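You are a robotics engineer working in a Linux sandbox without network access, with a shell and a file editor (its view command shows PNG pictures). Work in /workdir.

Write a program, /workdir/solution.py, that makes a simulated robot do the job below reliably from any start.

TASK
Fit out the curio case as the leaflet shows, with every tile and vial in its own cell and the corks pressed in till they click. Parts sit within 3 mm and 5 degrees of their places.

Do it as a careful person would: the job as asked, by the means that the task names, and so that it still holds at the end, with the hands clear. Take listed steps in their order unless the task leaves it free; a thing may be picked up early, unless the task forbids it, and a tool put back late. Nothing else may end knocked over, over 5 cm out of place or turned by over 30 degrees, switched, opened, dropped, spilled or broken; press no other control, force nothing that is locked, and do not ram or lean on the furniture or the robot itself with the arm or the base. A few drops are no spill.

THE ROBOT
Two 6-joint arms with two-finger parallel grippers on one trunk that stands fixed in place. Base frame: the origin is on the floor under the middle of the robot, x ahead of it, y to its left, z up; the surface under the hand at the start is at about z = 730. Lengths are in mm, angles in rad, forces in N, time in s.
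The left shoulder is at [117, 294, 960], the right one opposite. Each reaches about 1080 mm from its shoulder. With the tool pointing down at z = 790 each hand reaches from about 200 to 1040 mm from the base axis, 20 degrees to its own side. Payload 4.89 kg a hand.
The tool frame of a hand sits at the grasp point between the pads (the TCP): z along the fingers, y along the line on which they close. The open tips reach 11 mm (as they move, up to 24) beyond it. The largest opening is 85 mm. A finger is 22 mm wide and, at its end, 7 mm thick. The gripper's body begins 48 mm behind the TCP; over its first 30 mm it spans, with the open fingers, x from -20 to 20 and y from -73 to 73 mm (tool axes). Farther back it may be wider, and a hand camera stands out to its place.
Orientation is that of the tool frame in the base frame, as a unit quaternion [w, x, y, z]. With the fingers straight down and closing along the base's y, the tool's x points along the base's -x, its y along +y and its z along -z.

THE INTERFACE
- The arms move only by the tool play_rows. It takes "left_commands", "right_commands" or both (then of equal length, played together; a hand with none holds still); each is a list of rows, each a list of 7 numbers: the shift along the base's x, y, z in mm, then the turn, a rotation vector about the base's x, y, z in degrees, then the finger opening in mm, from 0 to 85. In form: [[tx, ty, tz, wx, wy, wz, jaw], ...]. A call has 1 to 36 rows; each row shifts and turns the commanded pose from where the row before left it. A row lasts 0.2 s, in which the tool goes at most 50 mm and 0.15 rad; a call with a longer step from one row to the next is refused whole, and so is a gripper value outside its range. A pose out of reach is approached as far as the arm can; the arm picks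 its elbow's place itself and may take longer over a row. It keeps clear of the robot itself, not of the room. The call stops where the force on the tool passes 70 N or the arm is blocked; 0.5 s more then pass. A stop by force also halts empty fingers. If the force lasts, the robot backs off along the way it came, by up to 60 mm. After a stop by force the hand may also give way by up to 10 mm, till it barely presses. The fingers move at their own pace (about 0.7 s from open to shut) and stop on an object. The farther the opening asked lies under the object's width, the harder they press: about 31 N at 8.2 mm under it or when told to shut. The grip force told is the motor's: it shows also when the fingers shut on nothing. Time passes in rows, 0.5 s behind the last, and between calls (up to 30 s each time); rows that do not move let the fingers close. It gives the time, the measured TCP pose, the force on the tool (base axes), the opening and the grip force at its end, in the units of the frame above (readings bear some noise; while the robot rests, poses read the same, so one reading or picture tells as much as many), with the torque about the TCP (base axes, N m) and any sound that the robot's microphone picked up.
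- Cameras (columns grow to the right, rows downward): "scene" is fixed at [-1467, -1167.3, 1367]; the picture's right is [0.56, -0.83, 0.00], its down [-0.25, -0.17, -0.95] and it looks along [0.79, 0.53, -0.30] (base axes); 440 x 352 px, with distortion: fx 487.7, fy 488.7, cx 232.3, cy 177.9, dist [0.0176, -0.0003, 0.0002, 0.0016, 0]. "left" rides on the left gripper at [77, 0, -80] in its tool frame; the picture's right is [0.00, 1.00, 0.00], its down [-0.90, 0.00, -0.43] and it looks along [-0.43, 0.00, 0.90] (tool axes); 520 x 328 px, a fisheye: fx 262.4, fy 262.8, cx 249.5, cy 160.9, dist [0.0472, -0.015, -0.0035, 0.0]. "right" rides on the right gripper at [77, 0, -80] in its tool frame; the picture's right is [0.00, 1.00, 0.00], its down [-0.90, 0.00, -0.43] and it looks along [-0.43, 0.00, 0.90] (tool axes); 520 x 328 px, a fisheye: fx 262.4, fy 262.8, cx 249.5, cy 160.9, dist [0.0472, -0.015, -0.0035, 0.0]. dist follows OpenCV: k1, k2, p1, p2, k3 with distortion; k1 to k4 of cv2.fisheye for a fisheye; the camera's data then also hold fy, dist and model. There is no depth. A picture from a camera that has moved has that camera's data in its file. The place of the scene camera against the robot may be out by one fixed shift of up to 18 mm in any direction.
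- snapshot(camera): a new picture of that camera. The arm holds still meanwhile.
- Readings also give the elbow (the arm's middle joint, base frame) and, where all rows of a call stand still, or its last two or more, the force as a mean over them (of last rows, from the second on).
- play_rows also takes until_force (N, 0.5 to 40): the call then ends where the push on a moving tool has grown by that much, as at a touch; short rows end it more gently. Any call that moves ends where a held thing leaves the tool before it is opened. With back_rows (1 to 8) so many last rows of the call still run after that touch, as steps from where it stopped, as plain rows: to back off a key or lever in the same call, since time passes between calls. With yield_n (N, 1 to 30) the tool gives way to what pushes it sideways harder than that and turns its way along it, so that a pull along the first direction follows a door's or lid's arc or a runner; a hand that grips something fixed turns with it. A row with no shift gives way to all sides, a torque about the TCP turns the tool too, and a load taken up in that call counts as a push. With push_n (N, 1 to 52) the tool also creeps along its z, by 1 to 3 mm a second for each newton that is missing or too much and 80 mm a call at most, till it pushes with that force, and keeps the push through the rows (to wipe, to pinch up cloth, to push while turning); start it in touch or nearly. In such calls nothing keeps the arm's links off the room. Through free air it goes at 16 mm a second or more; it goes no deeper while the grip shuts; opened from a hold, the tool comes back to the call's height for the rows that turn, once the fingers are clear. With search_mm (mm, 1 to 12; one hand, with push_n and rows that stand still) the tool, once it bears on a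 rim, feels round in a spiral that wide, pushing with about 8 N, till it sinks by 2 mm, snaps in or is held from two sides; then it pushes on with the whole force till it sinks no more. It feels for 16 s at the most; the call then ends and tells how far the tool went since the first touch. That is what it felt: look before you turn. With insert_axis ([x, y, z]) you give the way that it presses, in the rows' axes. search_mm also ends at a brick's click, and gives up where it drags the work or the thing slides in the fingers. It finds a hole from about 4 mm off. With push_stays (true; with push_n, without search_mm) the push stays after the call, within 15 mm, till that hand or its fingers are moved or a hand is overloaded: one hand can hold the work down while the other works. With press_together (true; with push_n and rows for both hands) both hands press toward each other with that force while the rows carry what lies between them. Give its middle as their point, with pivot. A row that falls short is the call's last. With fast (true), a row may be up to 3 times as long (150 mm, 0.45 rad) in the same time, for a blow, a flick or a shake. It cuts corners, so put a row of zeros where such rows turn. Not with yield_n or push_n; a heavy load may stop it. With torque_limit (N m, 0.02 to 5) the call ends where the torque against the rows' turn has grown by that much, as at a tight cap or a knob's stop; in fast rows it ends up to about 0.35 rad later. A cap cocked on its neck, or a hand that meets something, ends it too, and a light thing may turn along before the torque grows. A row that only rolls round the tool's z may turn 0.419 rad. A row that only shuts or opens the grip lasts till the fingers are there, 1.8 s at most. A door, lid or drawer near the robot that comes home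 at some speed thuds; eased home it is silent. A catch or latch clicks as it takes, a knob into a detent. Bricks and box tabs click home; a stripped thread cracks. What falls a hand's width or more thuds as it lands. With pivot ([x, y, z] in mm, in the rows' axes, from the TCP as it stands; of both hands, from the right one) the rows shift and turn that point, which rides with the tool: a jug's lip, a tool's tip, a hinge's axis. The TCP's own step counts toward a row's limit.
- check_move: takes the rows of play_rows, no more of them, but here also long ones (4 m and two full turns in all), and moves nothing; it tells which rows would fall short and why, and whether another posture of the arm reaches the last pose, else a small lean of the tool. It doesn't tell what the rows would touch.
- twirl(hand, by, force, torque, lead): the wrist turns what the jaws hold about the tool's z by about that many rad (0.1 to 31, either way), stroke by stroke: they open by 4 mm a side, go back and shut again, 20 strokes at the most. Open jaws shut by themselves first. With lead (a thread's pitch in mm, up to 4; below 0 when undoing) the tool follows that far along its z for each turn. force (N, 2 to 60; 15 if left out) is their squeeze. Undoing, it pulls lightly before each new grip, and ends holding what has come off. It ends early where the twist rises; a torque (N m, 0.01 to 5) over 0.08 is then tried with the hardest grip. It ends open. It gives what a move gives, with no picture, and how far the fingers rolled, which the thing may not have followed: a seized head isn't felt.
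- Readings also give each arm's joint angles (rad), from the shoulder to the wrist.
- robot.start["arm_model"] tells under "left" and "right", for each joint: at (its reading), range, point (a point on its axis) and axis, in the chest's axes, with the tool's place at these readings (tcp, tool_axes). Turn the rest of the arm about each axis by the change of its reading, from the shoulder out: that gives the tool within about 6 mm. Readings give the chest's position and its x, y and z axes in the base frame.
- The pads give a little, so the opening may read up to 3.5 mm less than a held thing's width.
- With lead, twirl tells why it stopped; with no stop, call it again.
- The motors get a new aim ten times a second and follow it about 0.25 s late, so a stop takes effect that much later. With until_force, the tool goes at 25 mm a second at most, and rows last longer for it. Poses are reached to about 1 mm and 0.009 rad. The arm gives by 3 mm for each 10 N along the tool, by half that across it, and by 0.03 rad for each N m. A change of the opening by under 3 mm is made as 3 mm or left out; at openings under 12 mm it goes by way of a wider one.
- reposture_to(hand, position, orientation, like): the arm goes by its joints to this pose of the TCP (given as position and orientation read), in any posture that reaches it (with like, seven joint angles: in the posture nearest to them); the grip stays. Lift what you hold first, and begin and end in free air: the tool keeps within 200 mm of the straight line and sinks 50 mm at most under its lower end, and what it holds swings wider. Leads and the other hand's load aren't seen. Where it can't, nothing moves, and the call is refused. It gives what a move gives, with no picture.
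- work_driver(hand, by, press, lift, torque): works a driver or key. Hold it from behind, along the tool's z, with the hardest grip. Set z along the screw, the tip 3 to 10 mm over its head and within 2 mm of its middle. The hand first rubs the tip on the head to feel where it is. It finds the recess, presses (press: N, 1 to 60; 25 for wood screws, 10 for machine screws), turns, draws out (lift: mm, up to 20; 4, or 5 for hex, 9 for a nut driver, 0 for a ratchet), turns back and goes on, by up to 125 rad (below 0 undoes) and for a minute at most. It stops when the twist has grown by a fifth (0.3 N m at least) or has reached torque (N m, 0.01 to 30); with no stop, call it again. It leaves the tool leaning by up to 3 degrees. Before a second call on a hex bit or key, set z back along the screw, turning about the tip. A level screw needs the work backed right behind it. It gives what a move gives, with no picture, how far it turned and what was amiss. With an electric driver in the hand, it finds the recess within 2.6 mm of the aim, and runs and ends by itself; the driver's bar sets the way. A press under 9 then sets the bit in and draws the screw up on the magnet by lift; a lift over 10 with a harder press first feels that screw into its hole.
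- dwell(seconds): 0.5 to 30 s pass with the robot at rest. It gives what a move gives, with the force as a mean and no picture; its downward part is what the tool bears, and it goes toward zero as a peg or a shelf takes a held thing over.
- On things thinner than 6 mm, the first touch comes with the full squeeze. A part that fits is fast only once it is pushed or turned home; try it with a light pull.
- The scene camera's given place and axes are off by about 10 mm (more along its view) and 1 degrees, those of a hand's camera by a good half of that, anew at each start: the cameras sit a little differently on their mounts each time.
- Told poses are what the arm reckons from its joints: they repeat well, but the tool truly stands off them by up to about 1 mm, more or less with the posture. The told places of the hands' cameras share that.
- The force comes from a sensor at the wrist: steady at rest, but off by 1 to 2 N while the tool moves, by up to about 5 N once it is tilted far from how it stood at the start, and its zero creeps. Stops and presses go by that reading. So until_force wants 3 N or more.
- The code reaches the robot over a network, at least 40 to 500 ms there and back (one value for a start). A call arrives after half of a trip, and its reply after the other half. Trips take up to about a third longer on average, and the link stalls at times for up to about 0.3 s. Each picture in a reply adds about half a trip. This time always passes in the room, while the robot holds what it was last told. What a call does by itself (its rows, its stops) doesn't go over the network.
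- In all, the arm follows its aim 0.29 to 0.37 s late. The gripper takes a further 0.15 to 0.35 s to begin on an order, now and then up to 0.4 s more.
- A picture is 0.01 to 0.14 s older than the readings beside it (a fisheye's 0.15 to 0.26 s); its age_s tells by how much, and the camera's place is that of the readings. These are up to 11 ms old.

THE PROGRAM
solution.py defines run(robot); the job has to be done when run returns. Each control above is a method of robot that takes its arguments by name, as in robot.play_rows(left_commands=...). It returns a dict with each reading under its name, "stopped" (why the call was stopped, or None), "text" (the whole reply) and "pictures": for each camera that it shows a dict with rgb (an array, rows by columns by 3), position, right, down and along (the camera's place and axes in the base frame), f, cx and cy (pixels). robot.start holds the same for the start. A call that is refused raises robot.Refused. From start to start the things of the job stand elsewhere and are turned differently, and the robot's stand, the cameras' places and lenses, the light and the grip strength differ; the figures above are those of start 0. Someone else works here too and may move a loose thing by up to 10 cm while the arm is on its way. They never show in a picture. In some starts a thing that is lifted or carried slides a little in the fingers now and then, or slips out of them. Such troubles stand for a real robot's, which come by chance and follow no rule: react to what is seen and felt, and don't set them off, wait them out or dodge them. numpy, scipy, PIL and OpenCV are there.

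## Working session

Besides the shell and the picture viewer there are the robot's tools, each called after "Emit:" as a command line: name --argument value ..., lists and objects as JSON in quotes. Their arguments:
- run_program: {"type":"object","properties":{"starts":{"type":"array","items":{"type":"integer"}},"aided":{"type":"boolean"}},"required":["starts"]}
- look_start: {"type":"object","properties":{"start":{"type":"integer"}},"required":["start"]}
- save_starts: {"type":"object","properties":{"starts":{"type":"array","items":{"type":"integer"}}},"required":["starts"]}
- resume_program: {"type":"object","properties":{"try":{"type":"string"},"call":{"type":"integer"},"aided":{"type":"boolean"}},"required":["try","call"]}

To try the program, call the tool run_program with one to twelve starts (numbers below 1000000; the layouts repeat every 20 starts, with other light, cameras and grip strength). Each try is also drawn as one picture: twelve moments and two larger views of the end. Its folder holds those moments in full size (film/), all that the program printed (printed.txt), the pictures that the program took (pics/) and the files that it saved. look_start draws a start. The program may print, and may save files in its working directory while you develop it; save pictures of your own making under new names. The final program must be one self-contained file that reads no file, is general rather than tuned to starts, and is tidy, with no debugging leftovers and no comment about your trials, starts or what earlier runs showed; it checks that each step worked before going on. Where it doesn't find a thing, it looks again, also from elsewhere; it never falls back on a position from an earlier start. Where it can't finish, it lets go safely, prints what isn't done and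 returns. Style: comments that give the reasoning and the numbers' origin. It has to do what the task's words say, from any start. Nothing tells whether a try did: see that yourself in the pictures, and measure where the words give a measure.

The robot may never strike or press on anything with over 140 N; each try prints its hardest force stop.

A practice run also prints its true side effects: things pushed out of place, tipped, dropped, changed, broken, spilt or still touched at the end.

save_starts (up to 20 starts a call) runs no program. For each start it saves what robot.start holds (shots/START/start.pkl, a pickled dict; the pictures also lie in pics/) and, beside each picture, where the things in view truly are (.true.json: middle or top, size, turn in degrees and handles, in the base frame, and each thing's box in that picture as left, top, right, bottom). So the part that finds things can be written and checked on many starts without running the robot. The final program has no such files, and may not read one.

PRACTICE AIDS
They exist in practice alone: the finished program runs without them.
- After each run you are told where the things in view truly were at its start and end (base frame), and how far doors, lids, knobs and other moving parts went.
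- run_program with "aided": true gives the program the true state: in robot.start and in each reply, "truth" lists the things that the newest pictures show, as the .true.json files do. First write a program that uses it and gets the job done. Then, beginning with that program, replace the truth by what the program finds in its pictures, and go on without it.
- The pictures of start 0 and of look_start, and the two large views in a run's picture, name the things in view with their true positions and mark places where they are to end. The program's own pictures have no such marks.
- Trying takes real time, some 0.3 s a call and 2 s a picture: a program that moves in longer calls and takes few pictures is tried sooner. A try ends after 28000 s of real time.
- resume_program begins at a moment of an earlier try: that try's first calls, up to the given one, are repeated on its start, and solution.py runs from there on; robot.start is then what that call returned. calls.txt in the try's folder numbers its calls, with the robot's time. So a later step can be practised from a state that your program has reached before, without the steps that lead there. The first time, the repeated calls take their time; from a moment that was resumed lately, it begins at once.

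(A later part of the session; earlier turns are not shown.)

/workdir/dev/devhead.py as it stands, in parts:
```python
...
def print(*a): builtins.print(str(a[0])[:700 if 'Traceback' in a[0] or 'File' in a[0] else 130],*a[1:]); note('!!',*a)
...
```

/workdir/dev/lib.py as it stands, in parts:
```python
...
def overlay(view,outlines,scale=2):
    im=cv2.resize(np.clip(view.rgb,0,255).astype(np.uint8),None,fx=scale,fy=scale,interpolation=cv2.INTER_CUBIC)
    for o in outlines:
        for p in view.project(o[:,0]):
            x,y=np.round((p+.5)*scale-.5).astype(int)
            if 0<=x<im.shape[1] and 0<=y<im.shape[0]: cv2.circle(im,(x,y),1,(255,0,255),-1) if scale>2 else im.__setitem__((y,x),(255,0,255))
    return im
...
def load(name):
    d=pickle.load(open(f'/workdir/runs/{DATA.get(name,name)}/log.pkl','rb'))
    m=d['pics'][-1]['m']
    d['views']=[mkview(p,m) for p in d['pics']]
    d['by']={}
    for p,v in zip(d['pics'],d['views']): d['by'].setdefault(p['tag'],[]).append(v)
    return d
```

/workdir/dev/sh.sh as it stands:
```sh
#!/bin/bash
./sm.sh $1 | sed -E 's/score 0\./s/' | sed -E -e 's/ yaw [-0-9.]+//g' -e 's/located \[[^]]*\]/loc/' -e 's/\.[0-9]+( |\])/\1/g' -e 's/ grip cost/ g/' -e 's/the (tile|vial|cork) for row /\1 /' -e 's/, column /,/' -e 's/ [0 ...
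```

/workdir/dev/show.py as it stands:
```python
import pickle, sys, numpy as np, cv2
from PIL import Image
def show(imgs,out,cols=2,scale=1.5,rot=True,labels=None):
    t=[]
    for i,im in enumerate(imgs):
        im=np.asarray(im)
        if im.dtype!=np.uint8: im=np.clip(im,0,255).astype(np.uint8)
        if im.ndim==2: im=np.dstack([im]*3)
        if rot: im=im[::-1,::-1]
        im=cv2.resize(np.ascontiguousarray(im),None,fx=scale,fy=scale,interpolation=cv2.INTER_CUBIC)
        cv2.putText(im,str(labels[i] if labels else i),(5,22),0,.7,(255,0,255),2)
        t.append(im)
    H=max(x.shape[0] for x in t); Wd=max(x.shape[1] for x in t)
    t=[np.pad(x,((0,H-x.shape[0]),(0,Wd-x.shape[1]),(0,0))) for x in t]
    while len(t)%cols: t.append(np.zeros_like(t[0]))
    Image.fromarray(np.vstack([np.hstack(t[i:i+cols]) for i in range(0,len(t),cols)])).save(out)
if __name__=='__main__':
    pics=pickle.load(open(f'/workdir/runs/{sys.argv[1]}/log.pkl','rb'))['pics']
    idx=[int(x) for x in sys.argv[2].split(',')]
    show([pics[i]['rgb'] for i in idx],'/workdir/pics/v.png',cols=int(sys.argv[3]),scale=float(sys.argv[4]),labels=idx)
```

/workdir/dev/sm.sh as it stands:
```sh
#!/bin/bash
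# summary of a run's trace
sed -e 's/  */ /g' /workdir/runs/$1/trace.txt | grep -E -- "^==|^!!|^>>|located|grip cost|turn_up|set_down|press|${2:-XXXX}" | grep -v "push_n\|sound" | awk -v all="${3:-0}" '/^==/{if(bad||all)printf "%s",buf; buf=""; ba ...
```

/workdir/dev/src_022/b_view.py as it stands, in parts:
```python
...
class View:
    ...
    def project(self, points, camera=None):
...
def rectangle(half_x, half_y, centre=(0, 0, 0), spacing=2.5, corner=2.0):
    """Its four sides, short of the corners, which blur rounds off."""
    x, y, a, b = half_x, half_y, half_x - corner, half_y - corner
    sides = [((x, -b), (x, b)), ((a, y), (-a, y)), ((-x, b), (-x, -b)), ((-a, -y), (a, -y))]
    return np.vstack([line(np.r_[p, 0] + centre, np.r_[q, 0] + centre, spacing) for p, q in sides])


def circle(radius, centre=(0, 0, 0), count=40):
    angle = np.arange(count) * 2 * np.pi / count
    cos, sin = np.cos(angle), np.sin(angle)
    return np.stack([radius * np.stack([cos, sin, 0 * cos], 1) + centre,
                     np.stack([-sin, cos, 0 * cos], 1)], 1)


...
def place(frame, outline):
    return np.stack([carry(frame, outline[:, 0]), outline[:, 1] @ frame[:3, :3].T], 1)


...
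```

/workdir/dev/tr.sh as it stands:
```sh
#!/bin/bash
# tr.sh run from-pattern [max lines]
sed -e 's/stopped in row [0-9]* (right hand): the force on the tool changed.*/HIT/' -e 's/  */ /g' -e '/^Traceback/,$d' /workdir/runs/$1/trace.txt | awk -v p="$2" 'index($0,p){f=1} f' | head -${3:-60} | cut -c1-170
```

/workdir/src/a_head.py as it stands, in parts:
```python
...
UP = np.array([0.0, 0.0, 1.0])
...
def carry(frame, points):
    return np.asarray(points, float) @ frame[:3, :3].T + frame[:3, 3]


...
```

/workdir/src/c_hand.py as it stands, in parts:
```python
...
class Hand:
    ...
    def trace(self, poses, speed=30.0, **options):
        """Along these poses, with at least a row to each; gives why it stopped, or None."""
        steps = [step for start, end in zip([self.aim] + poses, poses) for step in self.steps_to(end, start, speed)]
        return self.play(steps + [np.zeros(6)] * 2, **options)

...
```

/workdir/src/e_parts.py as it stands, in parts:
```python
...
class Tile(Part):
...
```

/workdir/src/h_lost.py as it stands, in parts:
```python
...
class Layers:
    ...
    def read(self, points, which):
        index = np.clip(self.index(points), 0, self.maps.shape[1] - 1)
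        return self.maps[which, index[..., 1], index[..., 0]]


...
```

```bash
cd /workdir/dev; ./tr.sh 027_start16 "== the tile for row 3, column 2" 75 | grep -v "look.*sight\|look_round" | cut -c1-130
```

```text
== the tile for row 3, column 2
 grip cost 50.0 w(12.0, 33.0) lean 45>45 cam -134>-135 goal [310.8 753.5 744.47] yaw -44.64 tilt 0.00 0.9s
 fit [626.24 873.18 740.47] yaw -41.55 tilt 0.00 share 0.98
 fit [625.87 873.45 740.47] yaw -41.58 tilt 0.00 share 0.98
 743.0 r grasp uvz[611.65 874.27 785.6 ] gap 45.7 F[-0.7 1. 0. ] until=5 
 745.7 r grasp uvz[611.51 874.41 785.6 ] gap 22.7 F[-0.1 0.3 1.1] 
 look 59 insert
 762.2 r seat_tile uvz[297.41 755.47 831.6 ] gap 20.9 F[0.2 0.7 0.2] 
 765.0 r seat_tile uvz[297.48 755.12 807.4 ] gap 20.9 F[-0.8 0.5 0.1] until=4 HIT 
 766.3 r seat_tile uvz[296.21 754.98 813.4 ] gap 20.9 F[-0.3 0.9 -0.6] 
 767.6 r seat_tile uvz[297.76 755.54 813.6 ] gap 20.9 F[-0.6 1. 0. ] 
 769.3 r seat_tile uvz[297.97 755.33 806.2 ] gap 20.9 F[0.1 1. 0. ] until=4 HIT 
 770.6 r seat_tile uvz[297.48 756.25 814. ] gap 20.9 F[-0.1 0.2 -0.6] 
 771.9 r seat_tile uvz[295.22 753.71 813.9 ] gap 20.9 F[-0.2 1. -0. ] 
 773.6 r seat_tile uvz[295. 754.34 805.3 ] gap 20.9 F[-0.4 2.1 0.6] until=4 HIT 
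 774.9 r seat_tile uvz[295.85 753.07 813.9 ] gap 20.9 F[ 0.3 1.7 -0.2] 
 776.2 r seat_tile uvz[295.85 755.47 813.9 ] gap 20.9 F[-0.1 1. -0.6] 
 778.0 r seat_tile uvz[295.92 755.26 804.4 ] gap 20.9 F[-0.2 0.6 -0.1] until=4 HIT 
 779.3 r seat_tile uvz[294.93 755.69 814.3 ] gap 20.9 F[-0.1 -0.3 -0.5] 
 780.6 r seat_tile uvz[298.68 754.2 813.9 ] gap 20.9 F[-0.4 1. -0.4] 
 782.4 r seat_tile uvz[298.26 754.2 805.3 ] gap 20.9 F[-0.7 1.3 0.5] until=4 HIT 
 783.7 r seat_tile uvz[298.19 753. 813.5 ] gap 20.9 F[ 0.2 1.8 -0.7] 
 785.0 r seat_tile uvz[297.13 755.61 813.3 ] gap 20.9 F[ 0.7 0.2 -0.5] 
 786.7 r seat_tile uvz[296.63 756.39 804.6 ] gap 20.9 F[-0.6 0.2 -0.1] until=4 HIT 
 788.0 r seat_tile uvz[296.84 756.46 814. ] gap 20.9 F[ 0. 0.9 -0.1] 
 789.3 r seat_tile uvz[296.42 753.78 814.1 ] gap 20.9 F[ 0.7 3.1 -0.1] 
 791.0 r seat_tile uvz[296.56 753.63 803.9 ] gap 20.9 F[-0.6 2.4 -0.5] until=4 HIT 
 792.3 r seat_tile uvz[297.13 752.93 813.1 ] gap 20.9 F[-0.5 4.1 -1.4] 
 793.6 r seat_tile uvz[298.82 754.2 814. ] gap 20.9 F[-0.7 0.5 -0.3] 
 795.5 r seat_tile uvz[298.54 754.06 804.9 ] gap 20.9 F[-0.3 1.1 1. ] until=4 HIT 
 796.8 r seat_tile uvz[298.75 754.41 813.2 ] gap 20.9 F[-0.4 -0.1 -0.5] 
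 798.1 r seat_tile uvz[295.22 755.12 813.1 ] gap 20.9 F[0.1 1.2 0.1] 
 799.9 r seat_tile uvz[295.43 754.77 802.9 ] gap 20.9 F[-0.3 0.8 0.9] until=4 HIT 
 801.2 r seat_tile uvz[294.65 755.12 800.8 ] gap 20.9 F[-0.7 0.4 0.1] until=8 HIT 
 802.6 r seat_tile uvz[294.58 754.2 813.6 ] gap 20.9 F[-0.6 0.6 -0.3] 
!! the tile for row 3, column 2: it did not go into its cell
 803.7 r let_go uvz[294.58 754.2 813.6 ] gap 20.9 F[-0.5 0.5 -0.2] 
 822.7 r set_down uvz[610.16 877.59 793. ] gap 20.9 F[0.4 0.8 1. ] until=4 HIT 
 825.2 r release uvz[610.23 877.52 793. ] gap 29.5 F[0.2 0.8 0.2] 
== the tile for row 3, column 2
 grip cost 50.0 w(12.0, 33.0) lean 45>45 cam -135>-135 goal [310.8 753.5 744.47] yaw -44.64 tilt 0.00 0.9s
 fit [625.78 875.3 740.65] yaw -44.29 tilt 0.39 share 0.13
 look 61 survey
!! the tile for row 3, column 2: it was not where it had been seen
 840.1 r let_go uvz[544.19 739.49 927.4 ] gap 85.3 F[-0.2 1.2 -0.3] 
== the tile for row 3, column 2
 grip cost 50.0 w(12.0, 33.0) lean 45>45 cam -134>-135 goal [310.8 753.5 744.47] yaw -44.64 tilt 0.00 0.8s
 fit [643.78 875.99 740.47] yaw -43.87 tilt 0.00 share 0.87
 fit [643.38 876.4 740.47] yaw -44.22 tilt 0.00 share 0.98
 852.9 r grasp uvz[629.11 876.88 786.1 ] gap 45.4 F[-0.3 0.8 0.4] until=5 
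 855.6 r grasp uvz[629.11 876.88 786.3 ] gap 22.7 F[-0.3 1. 0.6] 
 look 64 insert
 872.3 r seat_tile uvz[296.77 754.13 832.9 ] gap 20.9 F[-0.8 0.7 -0.4] 
 875.1 r seat_tile uvz[296.63 754.27 807.1 ] gap 20.9 F[-0.9 0.8 0.1] until=4 HIT 
 876.5 r seat_tile uvz[297.41 753.92 814.5 ] gap 20.9 F[-0.1 1.3 -0.8] 
 877.8 r seat_tile uvz[298.12 755.05 814.5 ] gap 20.9 F[-0. 1. -1.] 
 879.3 r seat_tile uvz[298.12 755.19 807.1 ] gap 20.9 F[-0.7 1.4 -0.8] until=4 HIT 
 880.7 r seat_tile uvz[298.19 755.12 814.5 ] gap 20.9 F[ 0.1 1.2 -0.6] 
 882.0 r seat_tile uvz[295.92 752.86 814.2 ] gap 20.9 F[-0.2 0.8 -0.2] 
 883.6 r seat_tile uvz[296.21 753. 806. ] gap 20.9 F[-0.8 1.7 0.1] until=4 HIT 
 884.9 r seat_tile uvz[295.57 752.08 814.6 ] gap 20.9 F[-0.3 1.7 -0.8] 
 886.2 r seat_tile uvz[296.42 754.91 814.4 ] gap 20.9 F[-0.6 0.9 -0.7] 
 887.9 r seat_tile uvz[296.21 754.7 805.9 ] gap 20.9 F[0.4 0.9 0.1] until=4 HIT 
 889.2 r seat_tile uvz[295.36 755.26 814.5 ] gap 20.9 F[-0.6 0.7 -0.8] 
 890.5 r seat_tile uvz[297.97 752.64 814.7 ] gap 20.9 F[ 0.1 1.1 -0.9] 
 892.2 r seat_tile uvz[298.12 752.93 806.1 ] gap 20.9 F[-0.5 1.5 0.3] until=4 HIT 
 893.5 r seat_tile uvz[298.4 752.93 814.8 ] gap 20.9 F[ 0.3 1.1 -0.6] 
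 894.8 r seat_tile uvz[297.41 755.47 814.6 ] gap 20.9 F[-0.5 1.1 -0.4] 
 896.5 r seat_tile uvz[297.27 755.47 805.7 ] gap 20.9 F[-0.8 1.4 -0.4] until=4 HIT 
 897.8 r seat_tile uvz[296.77 755.69 814. ] gap 20.9 F[-0.4 0.5 -0.9] 
```

```bash
cd /workdir/dev; sed 's/  */ /g' ../runs/027_start16/trace.txt | awk '$1>897 && $1<925 || /look 6[5-6]/' | cut -c1-110 | grep -v "^!!\|^==\|fit\|grip" | head -12; for r in 026_start10 026_start11 026_start12 026_start13 026_start14 026_start15 027_start17 027_start18 027_start20 027_start21; do ./tr.sh $r "== the tile for row 3, column 2" 14 | grep "grip cost\|seat_tile.*until\|grasp" | sed -e 's/goal.*//' -e 's/ F.*//' -e 's/ r [a-z_]* uvz//' | tr '\n' '|' | cut -c1-260; echo; done; python3 show.py 027_start16 57,58,59,64,65 3 1.0
```

```text
 897.8 r seat_tile uvz[296.77 755.69 814. ] gap 20.9 F[-0.4 0.5 -0.9] 
 899.1 r seat_tile uvz[297.2 752.72 814.1 ] gap 20.9 F[ 0.5 2.5 -0.5] 
 900.7 r seat_tile uvz[297.48 752.72 805. ] gap 20.9 F[-0.3 0.8 -0.3] until=4 HIT 
 902.0 r seat_tile uvz[297.13 752.22 814.4 ] gap 20.9 F[-0.9 3.4 -1. ] 
 903.4 r seat_tile uvz[298.68 753.78 814.2 ] gap 20.9 F[-0.1 1. -0.5] 
 905.0 r seat_tile uvz[298.82 753.63 805.3 ] gap 20.9 F[ 0.6 1.1 -0.1] until=4 HIT 
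 906.4 r seat_tile uvz[298.68 753.63 814.1 ] gap 20.9 F[-0.8 1.2 -0.6] 
 907.7 r seat_tile uvz[295.57 754.2 814.3 ] gap 20.9 F[ 0.1 1.1 -0.2] 
 909.6 r seat_tile uvz[295.78 753.99 803.5 ] gap 20.9 F[-0.4 1.3 -0.5] until=4 HIT 
 911.1 r seat_tile uvz[295.15 754.34 800.6 ] gap 20.9 F[-0.5 1.6 -0.2] until=8 HIT 
 913.6 r release uvz[295.22 754.27 800.6 ] gap 29.5 F[-0.4 1.6 -0.2] 
 look 65 lies_in_cell
 grip cost 50.0 w(12.0, 33.0) lean 45>45 cam -133>-135 | 982.3[609.81 876.81 786.2 ] gap 44.8| 985.0[609.53 877.1 786.7 ] gap 22.6| 1005.7[294.79 756.67 790.8 ] gap 22.6|

 grip cost 50.0 w(12.0, 33.0) lean 45>45 cam -133>-134 | 1187.3[611.72 876.32 785.8 ] gap 45.6| 1190.0[611.51 876.67 786.4 ] gap 23.2| 1211.4[296.98 755.9 790.5 ] gap 22.8|

 grip cost 50.0 w(12.0, 33.0) lean 45>45 cam -132>-135 | 755.0[612. 876.03 785.8 ] gap 45.6| 757.6[611.93 876.11 786. ] gap 22.8| 778.2[296.7 754.91 789.6 ] gap 22.8|

 grip cost 50.0 w(12.0, 33.0) lean 45>45 cam -134>-135 | 774.8[611.36 875.4 786.5 ] gap 45.6| 777.6[611.36 875.54 786.6 ] gap 22.8| 798.5[296.42 755.47 790.4 ] gap 22.8|

 grip cost 50.0 w(12.0, 33.0) lean 45>45 cam -133>-135 | 883.6[610.73 875.47 785.7 ] gap 45.6| 886.5[610.66 875.54 785.7 ] gap 22.8| 910.0[295.5 755.69 789.7 ] gap 22.3|

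 grip cost 50.0 w(12.0, 33.0) lean 45>45 cam -133>-135 | 804.7[613.06 875.12 786.5 ] gap 45.6| 807.7[613.06 875.26 786.5 ] gap 23.6| 829.7[298.96 754.91 790.1 ] gap 23.6|

 grip cost 50.0 w(12.0, 33.0) lean 45>45 cam -133>-135 | 812.5[612.21 875.54 786.1 ] gap 45.7| 815.2[612.14 875.47 786.2 ] gap 23.0| 835.1[298.54 754.2 790. ] gap 23.0|

 grip cost 50.0 w(12.0, 33.0) lean 45>45 cam -133>-135 | 882.5[611.79 874.13 785.6 ] gap 45.5| 885.3[611.72 874.2 785.8 ] gap 22.9| 906.6[295.92 755.12 789.4 ] gap 22.9|

 grip cost 50.0 w(12.0, 33.0) lean 45>45 cam -133>-135 | 765.5[611.79 874.27 785.3 ] gap 45.6| 768.1[611.65 874.27 785.2 ] gap 22.9| 788.7[296.21 753. 789.5 ] gap 22.5|

 grip cost 50.0 w(12.0, 33.0) lean 45>45 cam -132>-134 | 827.4[611.86 875.04 785.9 ] gap 45.6| 830.1[611.79 875.26 785.8 ] gap 23.0| 850.5[296.91 755.97 789.8 ] gap 22.6|
```

View /workdir/pics/v.png

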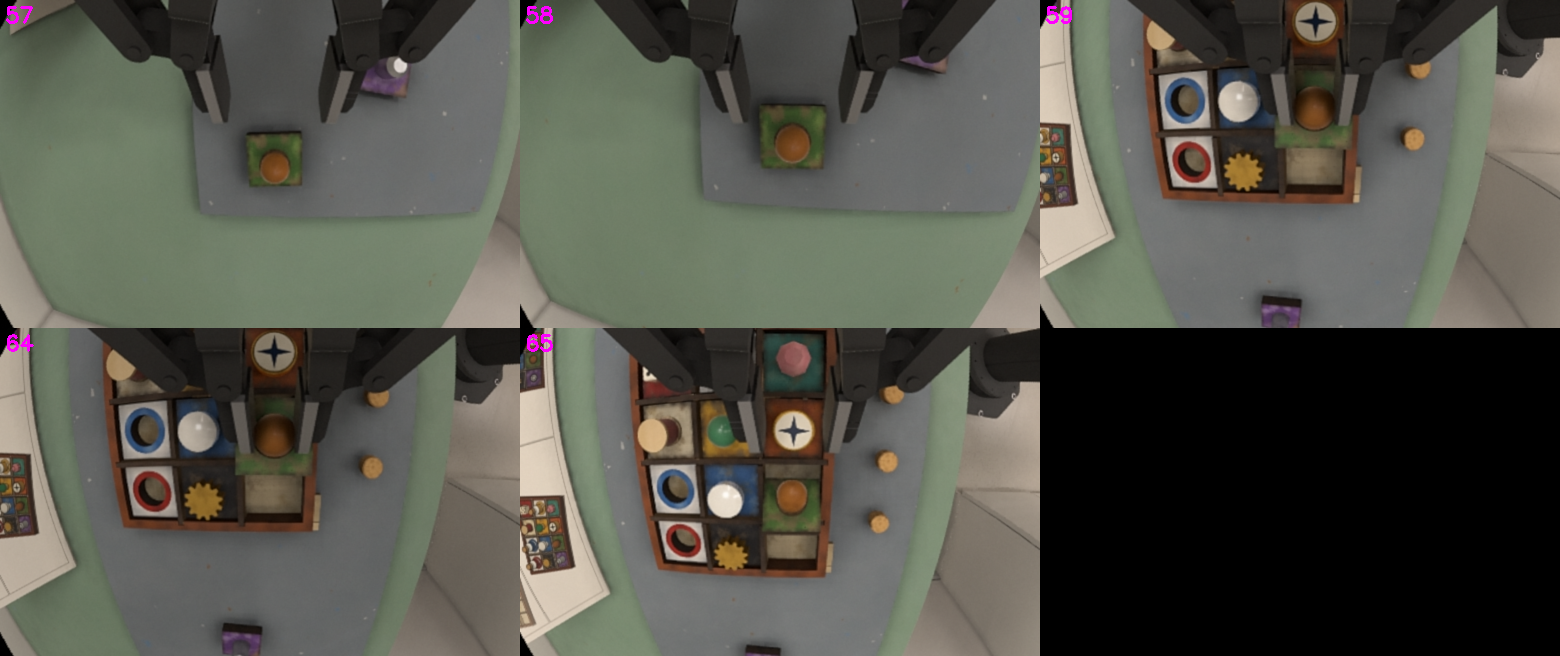

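```bash
cd /workdir/dev; cat > t26.py <<'E'
from lib import *
ims=[];lab=[]
for r in '027_start16 026_start11 026_start12 026_start14 026_start15 027_start18'.split():
    d=load(r)
    for i,p in enumerate(d['pics']):
        if p['tag']=='insert' and p.get('idx')==12:
            v=d['views'][i]; F=v.tool@p['held']; t=Tile('',None)
            im=overlay(v,[place(F,rectangle(22,22,(0,0,14),corner=0)),place(F,circle(11.5,(0,0,33),24))],4)
            c=v.project(carry(F,20*UP)); x,y=(c*4).astype(int); ims.append(im[y-190:y+190,x-190:x+190]); lab.append(f"{r[-2:]} {p['gap']:.1f}")
show(ims,'/workdir/pics/v.png',cols=4,scale=1,labels=lab)
E
python3 t26.py; for i in 5 6 7 8 9 10 11 12 13; do python3 - <<E
import pickle
g=[]
for r in '026_start11 026_start12 026_start13 026_start14 026_start15 027_start16 027_start17 027_start18 027_start20 027_start21'.split():
    g+=[round(p['gap'],1) for p in pickle.load(open(f'/workdir/runs/{r}/log.pkl','rb'))['pics'] if p['tag']=='insert' and p['idx']==$i]
print($i,g)
E
done
```

```text
5 [20.0, 19.9, 19.9, 19.9, 19.9, 20.2, 20.2, 20.0, 19.9, 19.9]
6 [23.6, 23.5, 23.6, 23.5, 23.6, 23.8, 23.8, 23.5, 23.5, 23.8]
7 [22.4, 22.3, 22.4, 22.3, 22.3, 22.3, 22.3, 22.4, 22.5, 22.2]
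8 [26.0, 25.9, 26.0, 25.9, 25.9, 25.9, 25.9, 26.0, 26.0, 25.7]
9 [26.8, 26.9, 26.8, 26.9, 26.8, 26.6, 26.6, 26.8, 26.9, 26.9]
10 [22.8, 22.8, 22.8, 22.8, 22.8, 22.7, 22.7, 22.9, 22.9, 22.6]
11 [28.8, 28.8, 28.9, 28.8, 28.8, 28.8, 28.8, 28.8, 28.8, 28.9]
12 [23.2, 22.8, 22.8, 22.8, 23.6, 20.9, 20.9, 23.0, 22.9, 22.5, 22.6]
13 [19.2, 19.7, 19.6, 19.7, 19.6, 19.4, 19.4, 18.7, 19.1, 19.5]
```

View /workdir/pics/v.png

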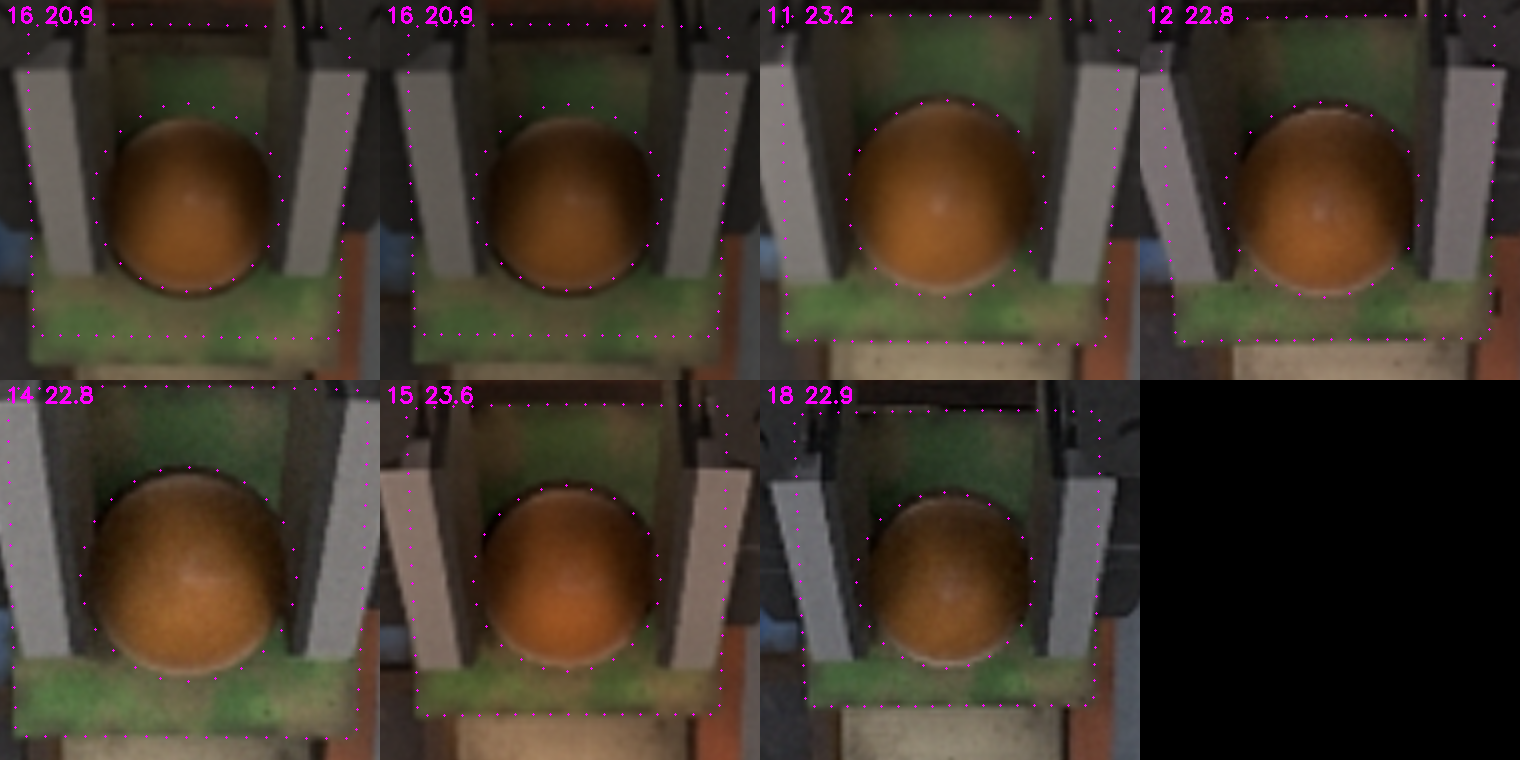

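```bash
cd /workdir/dev; ./tr.sh 027_start19 "== a long divider" 42 | grep -v "look_round" | cut -c1-140; ./sh.sh 027_start19 | cut -c1-230 | sed -n 2,9p
```

```text
== a long divider
 grip cost 0 w(1.5, 6.0) lean 0>0 cam 45>45 goal [285.42 830.2 751.17] yaw -134.83 tilt 0.00 0.0s
 look 14 sight
 fit [ 23.06 871.32 740.67] yaw -134.71 tilt 0.00 share 0.81
 look 15 sight
 fit [ 10.13 871.42 740.67] yaw -134.98 tilt 0.00 share 0.78
 99.3 r grasp uvz[ 10.47 871.58 774. ] gap 17.9 F[-0.4 0.1 1.4] until=5 
 102.0 r grasp uvz[ 10.54 871.51 774. ] gap 4.2 F[-0.3 0.2 0.9] 
 look 16 insert
 115.5 r seat_divider uvz[285.46 881.27 820.3 ] gap 4.2 F[-0.3 -0.2 0.5] 
 118.4 r seat_divider uvz[285.46 881.55 797.9 ] gap 4.2 F[-0.1 0.6 1.3] until=10 HIT 
 121.0 r seat_divider uvz[294.44 839.34 807.6 ] gap 4.2 F[-0. 0.3 0.6] 
 123.3 r seat_divider uvz[274.15 839.41 807.5 ] gap 4.2 F[0.2 0.6 0. ] until=4 
 look 17 insert
 127.8 r seat_divider uvz[286.24 882.04 820. ] gap 4.2 F[-0.2 -0.2 0.4] 
 130.8 r seat_divider uvz[286.1 881.76 798. ] gap 4.2 F[-0.6 0.2 1.7] until=10 HIT 
 133.4 r seat_divider uvz[293.45 839.34 807.5 ] gap 4.2 F[-0.1 0.4 0.7] 
 135.6 r seat_divider uvz[274.29 839.12 807.3 ] gap 4.2 F[0.1 0.4 0.5] until=4 
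 look 18 insert
 140.2 r seat_divider uvz[285.95 881.9 820. ] gap 4.2 F[-0.2 -0.3 0.4] 
 143.2 r seat_divider uvz[286.17 882.4 798. ] gap 4.2 F[-0.2 -0.8 2.3] until=10 HIT 
 145.8 r seat_divider uvz[293.52 839.27 807. ] gap 4.2 F[-0.1 0.3 0.5] 
 148.0 r seat_divider uvz[273.93 839.19 807.8 ] gap 4.2 F[-0.2 0.2 0.3] until=4 
!! a long divider: its end did not meet the wall
 149.3 r let_go uvz[274. 839.12 807.7 ] gap 4.2 F[-0.1 0.2 0.2] 
 164.2 r set_down uvz[ 24.11 872.64 781.1 ] gap 4.2 F[-0.7 -0.3 1.4] until=4 HIT 
 166.6 r release uvz[ 24.04 872.57 781.1 ] gap 12.2 F[-0.4 -0.1 0.8] 
== a long divider
 grip cost 0 w(1.5, 6.0) lean 0>0 cam 45>45 goal [285.42 830.2 751.17] yaw -134.83 tilt 0.00 0.0s
 look 19 sight
 fit [ 32.9 868.86 740.67] yaw -134.87 tilt 0.00 share 0.55
 look 20 sight
 fit [ 41.46 868.47 740.67] yaw -134.80 tilt 0.00 share 0.65
 179.2 r grasp uvz[ 41.15 868.04 773.9 ] gap 17.9 F[-0.4 -0.1 0.8] until=5 
 182.0 r grasp uvz[ 41.3 868.47 776.2 ] gap 0.0 F[-0.2 -1.2 4.5] 
 185.1 r release uvz[ 41.22 868.4 776.7 ] gap 8.0 F[-0.3 -0. 1.8] 
!! a long divider: the fingers did not shut on it
 187.8 r let_go uvz[ 40.87 868.04 804. ] gap 8.0 F[-0. 0.3 0. ] 
== a long divider
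== a long divider| g 0 w(1.5, 6.0) lean 0>0 cam 45>45 goal [285 830 751] tilt 0|!! a long divider: the fingers did not shut on it
== a long divider| loc tilt 106 mid [ 36 855 747] s89| g 0 w(16.5, 22.0) lean 16>25 cam 45>125 goal [156 825 923] tilt 115|!! a long divider: the fingers met something
== a long divider| loc tilt 108 mid [ 37 855 747] s91| g 0 w(16.5, 22.0) lean 19>25 cam -135>125 goal [138 822 914 ] tilt 65|!! a long divider: the fingers met something
== a long divider| loc tilt 107 mid [ 37 855 747 ] s91| g 50 w(16.5, 22.0) lean 18>25 cam 45>125 goal [161 800 923] tilt 115|!! a long divider: the fingers met something
== a long divider| loc tilt 103 mid [ 36 855 746 ] s89| g 50 w(16.5, 22.0) lean 14>25 cam -135>125 goal [143 797 914 ] tilt 65|!! a long divider: the fingers met something
== a long divider| loc tilt 107 mid [ 37 855 748] s90| g 100 w(16.5, 22.0) lean 17>25 cam 45>125 goal [165 776 923] tilt 115|!! a long divider: the fingers met something
== a long divider| loc tilt 108 mid [ 36 855 747 ] s91| g 100 w(16.5, 22.0) lean 18>25 cam -135>125 goal [148 772 914 ] tilt 65|!! a long divider: the fingers met something
== a long divider| loc tilt 103 mid [ 36 855 747] s90|!! a long divider: there is no way to get at it
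```

```bash
cd /workdir/dev; sed 's/  */ /g' ../runs/027_start19/trace.txt | grep "grasp.*HIT" | cut -c1-100 | head -7;  python3 show.py 027_start19 14,15,19,20,21,23 3 1.0
```

```text
 262.7 r grasp uvz[ 37.26 843.93 788.6 ] gap 26.2 F[-0.9 -0.5 1.4] until=5 HIT 
 332.9 r grasp uvz[ 37.69 842.52 789.5 ] gap 25.5 F[-0.9 -0.1 1.9] until=5 HIT 
 410.9 r grasp uvz[ 12.59 842.45 788.9 ] gap 25.8 F[-0.9 0.1 0.9] until=5 HIT 
 480.4 r grasp uvz[ 61.66 845.98 788.5 ] gap 25.8 F[-0.1 0.5 2.7] until=5 HIT 
 558.8 r grasp uvz[-11.88 845.13 789.3 ] gap 25.8 F[-0.2 0.1 2.2] until=5 HIT 
 630.3 r grasp uvz[ 86.41 841.74 788.8 ] gap 26.2 F[0.3 0. 2. ] until=5 HIT 
 766.7 r grasp uvz[ 36.27 843.08 789.3 ] gap 25.8 F[-0.4 0.5 1.3] until=5 HIT 
```

View /workdir/pics/v.png

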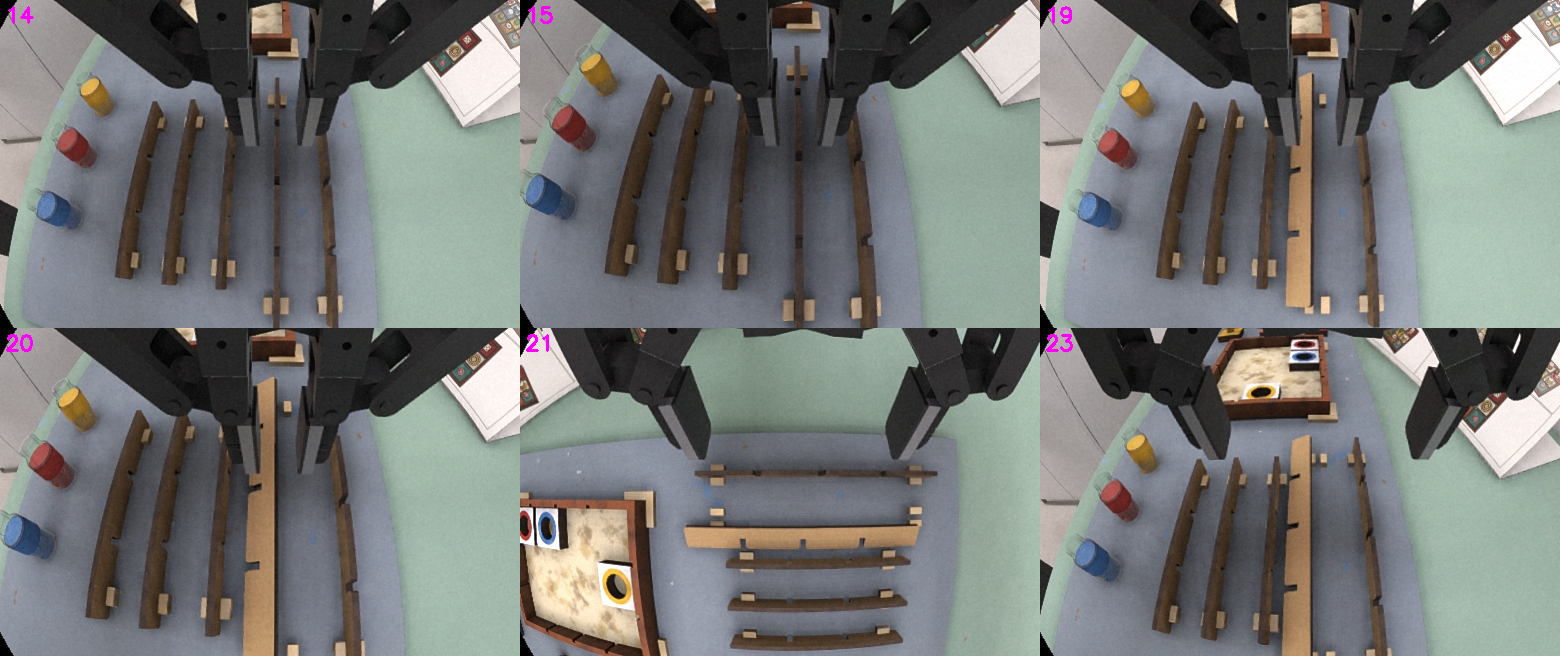

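```bash
cd /workdir/dev; ./sh.sh 027_start17 | cut -c1-330; ./sh.sh 027_start21 | cut -c1-330;  ./sh.sh 027_start18 | cut -c1-330; python3 - <<'E'
import re,glob,collections,numpy as np
S=collections.defaultdict(list); X=collections.defaultdict(list)
for f in sorted(glob.glob('/workdir/runs/02[67]_*/trace.txt')):
    if 'start19' in f: continue
    for blk in open(f).read().split('== ')[1:]:
        if '!! ' in blk.replace('!! The case','') or 'located' in blk: continue
        name=blk.split('\n')[0]; kind=name if 'divider' in name else name.split()[1]
        for k,m in enumerate(re.finditer(r'fit \[ *([-\d.]+) +([-\d.]+).*share ([\d.]+)',blk)):
            S[kind,k].append(float(m[3])); X[kind,k].append(float(m[1]))
for k in S: print(k,len(S[k]),np.sort(S[k])[:4],np.median(S[k]), np.sort(X[k])[[0,1,-2,-1]] if 'div' in k[0] else '')
E
```

```text
== a long divider| g 0 w(1.5, 6.0) lean 0>0 cam 45>45 goal [285 779 751] tilt 0|!! a long divider: it slipped out of the fingers
== a long divider| loc tilt 0 mid [ 24 908 750] s81| g 0 w(1.5, 6.0) lean 0>0 cam 45>45 goal [285 779 751] tilt 0
== cork 1,2| g 0 w(13.5, 19.5) lean 0>0 cam 15>15 goal [310 854 789] tilt 0|!! cork 1,2: it slipped out of the fingers
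== cork 1,2| loc tilt 82 mid [155 847 749 ] s85| loc tilt 85 mid [155 847 749] s85| g 0 w(13.5, 19.5) lean 4>0 cam -45>-45 goal [ 39 916 749] tilt 90|!! cork 1,2: the fingers met something
== cork 1,2| loc tilt 84 mid [155 847 749] s85| g 30 w(13.5, 19.5) lean 9>0 cam 135>45 goal [ 28 905 749] tilt 90|!! cork 1,2: the fingers met something
== cork 1,2| loc tilt 85 mid [155 847 749] s85| g 0 w(13.5, 19.5) lean 35>20 cam -47>-45 goal [ 39 915 752] tilt 100|!! cork 1,2: the fingers met something
== cork 1,2| loc tilt 83 mid [155 847 749] s85| g 0 w(13.5, 19.5) lean 25>20 cam -52>-45 goal [ 39 915 749] tilt 80
== cork 1,2| loc tilt 83 mid [ 42 905 748] s86| g 0 w(13.5, 19.5) lean 38>45 cam -45>-135 goal [ 39 905 741] tilt 0|!! cork 1,2: it slipped out of the fingers
== cork 1,2| loc tilt 83 mid [ 47 929 749] s86| g 30 w(13.5, 19.5) lean 14>0 cam -26>45 goal [ 94 689 749] tilt 90
== cork 1,2| loc tilt 87 mid [105 690 748] s86| g 0 w(13.5, 19.5) lean 9>0 cam -134>-45 goal [ 33 700 749] tilt 90
== cork 1,2| loc tilt 85 mid [ 36 690 748] s86| g 50 w(13.5, 19.5) lean 41>45 cam -41>-135 goal [ 39 689 741] tilt 0
== cork 1,2| loc tilt 7 mid [ 37 690 753] s80| g 0 w(13.5, 19.5) lean 0>0 cam -15>-15 goal [310 854 789] tilt 0
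== cork 1,1| g 0 w(13.5, 19.5) lean 0>0 cam 15>15 goal [360 854 789] tilt 0|!! The case is fitted out.|
== a long divider| g 0 w(1.5, 6.0) lean 0>0 cam 46>46 goal [285 830 751] tilt 0|!! a long divider: it slipped out of the fingers
== a long divider| loc tilt 3 mid [ 22 871 754] s81| g 0 w(1.5, 6.0) lean 4>0 cam 46>46 goal [285 830 751] tilt 0
== cork 1,1| g 0 w(13.5, 19.5) lean 0>0 cam 16>16 goal [360 854 788] tilt 0|!! The case is fitted out.|
== tile 1,3| g 0 w(12.0, 33.0) lean 20>20 cam -127>-135 goal [260 854 744] tilt 0|!! tile 1,3: it was not where it had been seen
== tile 3,4| g 0 w(12.0, 33.0) lean 20>20 cam -128>-135 goal [209 754 744] tilt 0|!! tile 3,4: it slipped out of the fingers
== tile 3,4| loc tilt 2 mid [460 844 751] s72| g 0 w(12.0, 33.0) lean 0>0 cam 54>45 goal [209 754 744] tilt 0
== cork 1,1| g 0 w(13.5, 19.5) lean 0>0 cam 15>15 goal [360 853 788] tilt 0|!! The case is fitted out.|
('a long divider', 0) 20 [0.8  0.82 0.84 0.85] 0.885 [22.29 22.33 24.3  24.75]
('a long divider', 1) 20 [0.76 0.8  0.81 0.83] 0.88 [20.62 22.74 29.89 30.15]
('a short divider', 0) 32 [0.73 0.74 0.76 0.78] 0.885 [22.33 22.34 24.11 24.32]
('a short divider', 1) 32 [0.75 0.79 0.81 0.82] 0.88 [22.13 22.45 24.05 24.25]
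('tile', 0) 97 [0.46 0.49 0.49 0.5 ] 0.86 
('tile', 1) 97 [0.38 0.46 0.46 0.46] 0.78 
('vial', 0) 33 [0.59 0.63 0.67 0.67] 0.74 
('vial', 1) 33 [0.69 0.7  0.72 0.74] 0.81 
('cork', 0) 32 [0.77 0.79 0.81 0.81] 0.92 
('cork', 1) 32 [0.9  0.9  0.92 0.96] 1.0 
```

```bash
cd /workdir/dev; ./tr.sh 027_start17 "== the cork for row 1, column 2" 400 | grep "grasp\|slipped\|let_go\|located\|set_down" | cut -c1-110 | head -32
```

```text
 1065.7 r grasp uvz[230.38 677.69 775.7 ] gap 32.0 F[ 0.4 0.4 -0.1] until=5 
 1068.3 r grasp uvz[230.3 677.76 775.7 ] gap 16.9 F[ 0.7 -0.2 -0. ] 
!! the cork for row 1, column 2: it slipped out of the fingers
 1077.6 r let_go uvz[155. 888.41 854.6 ] gap 0.0 F[ 0.2 -0.3 -0.5] 
 located [154.75 857.61 748.16] yaw -118.02 tilt 82.14 mid [155.1 847.21 749.6 ] score 0.85
 located [155.49 857.86 748.47] yaw -134.90 tilt 85.87 mid [155.49 847.38 749.22] score 0.85
 1190.8 r grasp uvz[156.91 848.03 784.3 ] gap 31.3 F[0.8 0.2 1.1] until=5 HIT 
 1193.1 r let_go uvz[157.4 849.24 814.1 ] gap 31.3 F[ 0.7 -0.2 0.2] 
 located [155.45 857.83 748.24] yaw -93.18 tilt 84.16 mid [155.47 847.39 749.31] score 0.85
 1260.9 r grasp uvz[151.53 847.61 780.3 ] gap 31.3 F[-0.1 -0.6 1.4] until=5 HIT 
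 1263.5 r let_go uvz[148.21 851.07 810. ] gap 31.3 F[ 0.5 0. -0.3] 
 located [154.93 857.78 748.55] yaw 138.16 tilt 85.50 mid [155.21 847.31 749.37] score 0.85
 1330.8 r grasp uvz[154.79 868.68 784.1 ] gap 31.7 F[ 1. -0.1 1.6] until=5 HIT 
 1333.2 r let_go uvz[154.43 885.3 808.7 ] gap 31.7 F[ 1.4 -0.5 0. ] 
 located [154.8 857.84 747.89] yaw -129.52 tilt 83.77 mid [155.17 847.41 749.03] score 0.85
 1396.2 r grasp uvz[152.59 835.38 769.9 ] gap 23.0 F[-0.3 0.4 0.6] until=5 HIT 
 1400.0 r grasp uvz[152.24 834.6 771. ] gap 16.9 F[-0.2 0.6 -0.1] 
 1410.8 r set_down uvz[ 39.17 894.35 771.8 ] gap 16.9 F[0.5 0.4 1.1] until=4 HIT 
 located [ 42.67 915.54 747.65] yaw -138.45 tilt 83.33 mid [ 42.59 905.12 748.87] score 0.86
 1478.3 r grasp uvz[ 42.21 889.75 766.4 ] gap 31.7 F[-0.6 0.2 1.4] until=5 
 1480.8 r grasp uvz[ 42. 889.54 767.1 ] gap 16.9 F[-0.3 0.1 2.2] 
!! the cork for row 1, column 2: it slipped out of the fingers
 1489.3 r let_go uvz[ 25.39 902.34 847.8 ] gap 0.0 F[-0.5 -0.1 0. ] 
 located [ 44.63 919.14 748.19] yaw 57.84 tilt 83.45 mid [ 47.97 929.02 749.39] score 0.86
 1555.8 r grasp uvz[ 51.69 927.37 769.6 ] gap 32.0 F[0.8 0.3 0.6] until=5 
 1558.3 r grasp uvz[ 51.69 927.37 769.6 ] gap 16.9 F[0.9 0.3 0.1] 
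 1571.3 r set_down uvz[107.62 690.56 769.8 ] gap 16.9 F[0.9 0.5 0.6] until=4 HIT 
 located [ 94.84 690.9 748.33] yaw 136.15 tilt 87.06 mid [105.32 690.77 748.87] score 0.86
 1635.2 r grasp uvz[106.14 693.74 769.9 ] gap 31.7 F[1.1 0.1 0.1] until=5 
 1637.8 r grasp uvz[106.14 693.74 769.9 ] gap 16.9 F[0.9 0.1 0.2] 
 1649.6 r set_down uvz[ 33.59 688.51 770.1 ] gap 16.9 F[1. 1.1 0.6] until=4 HIT 
 located [ 36.84 700.9 748.11] yaw -126.77 tilt 85.81 mid [ 36.97 690.43 748.87] score 0.86
```

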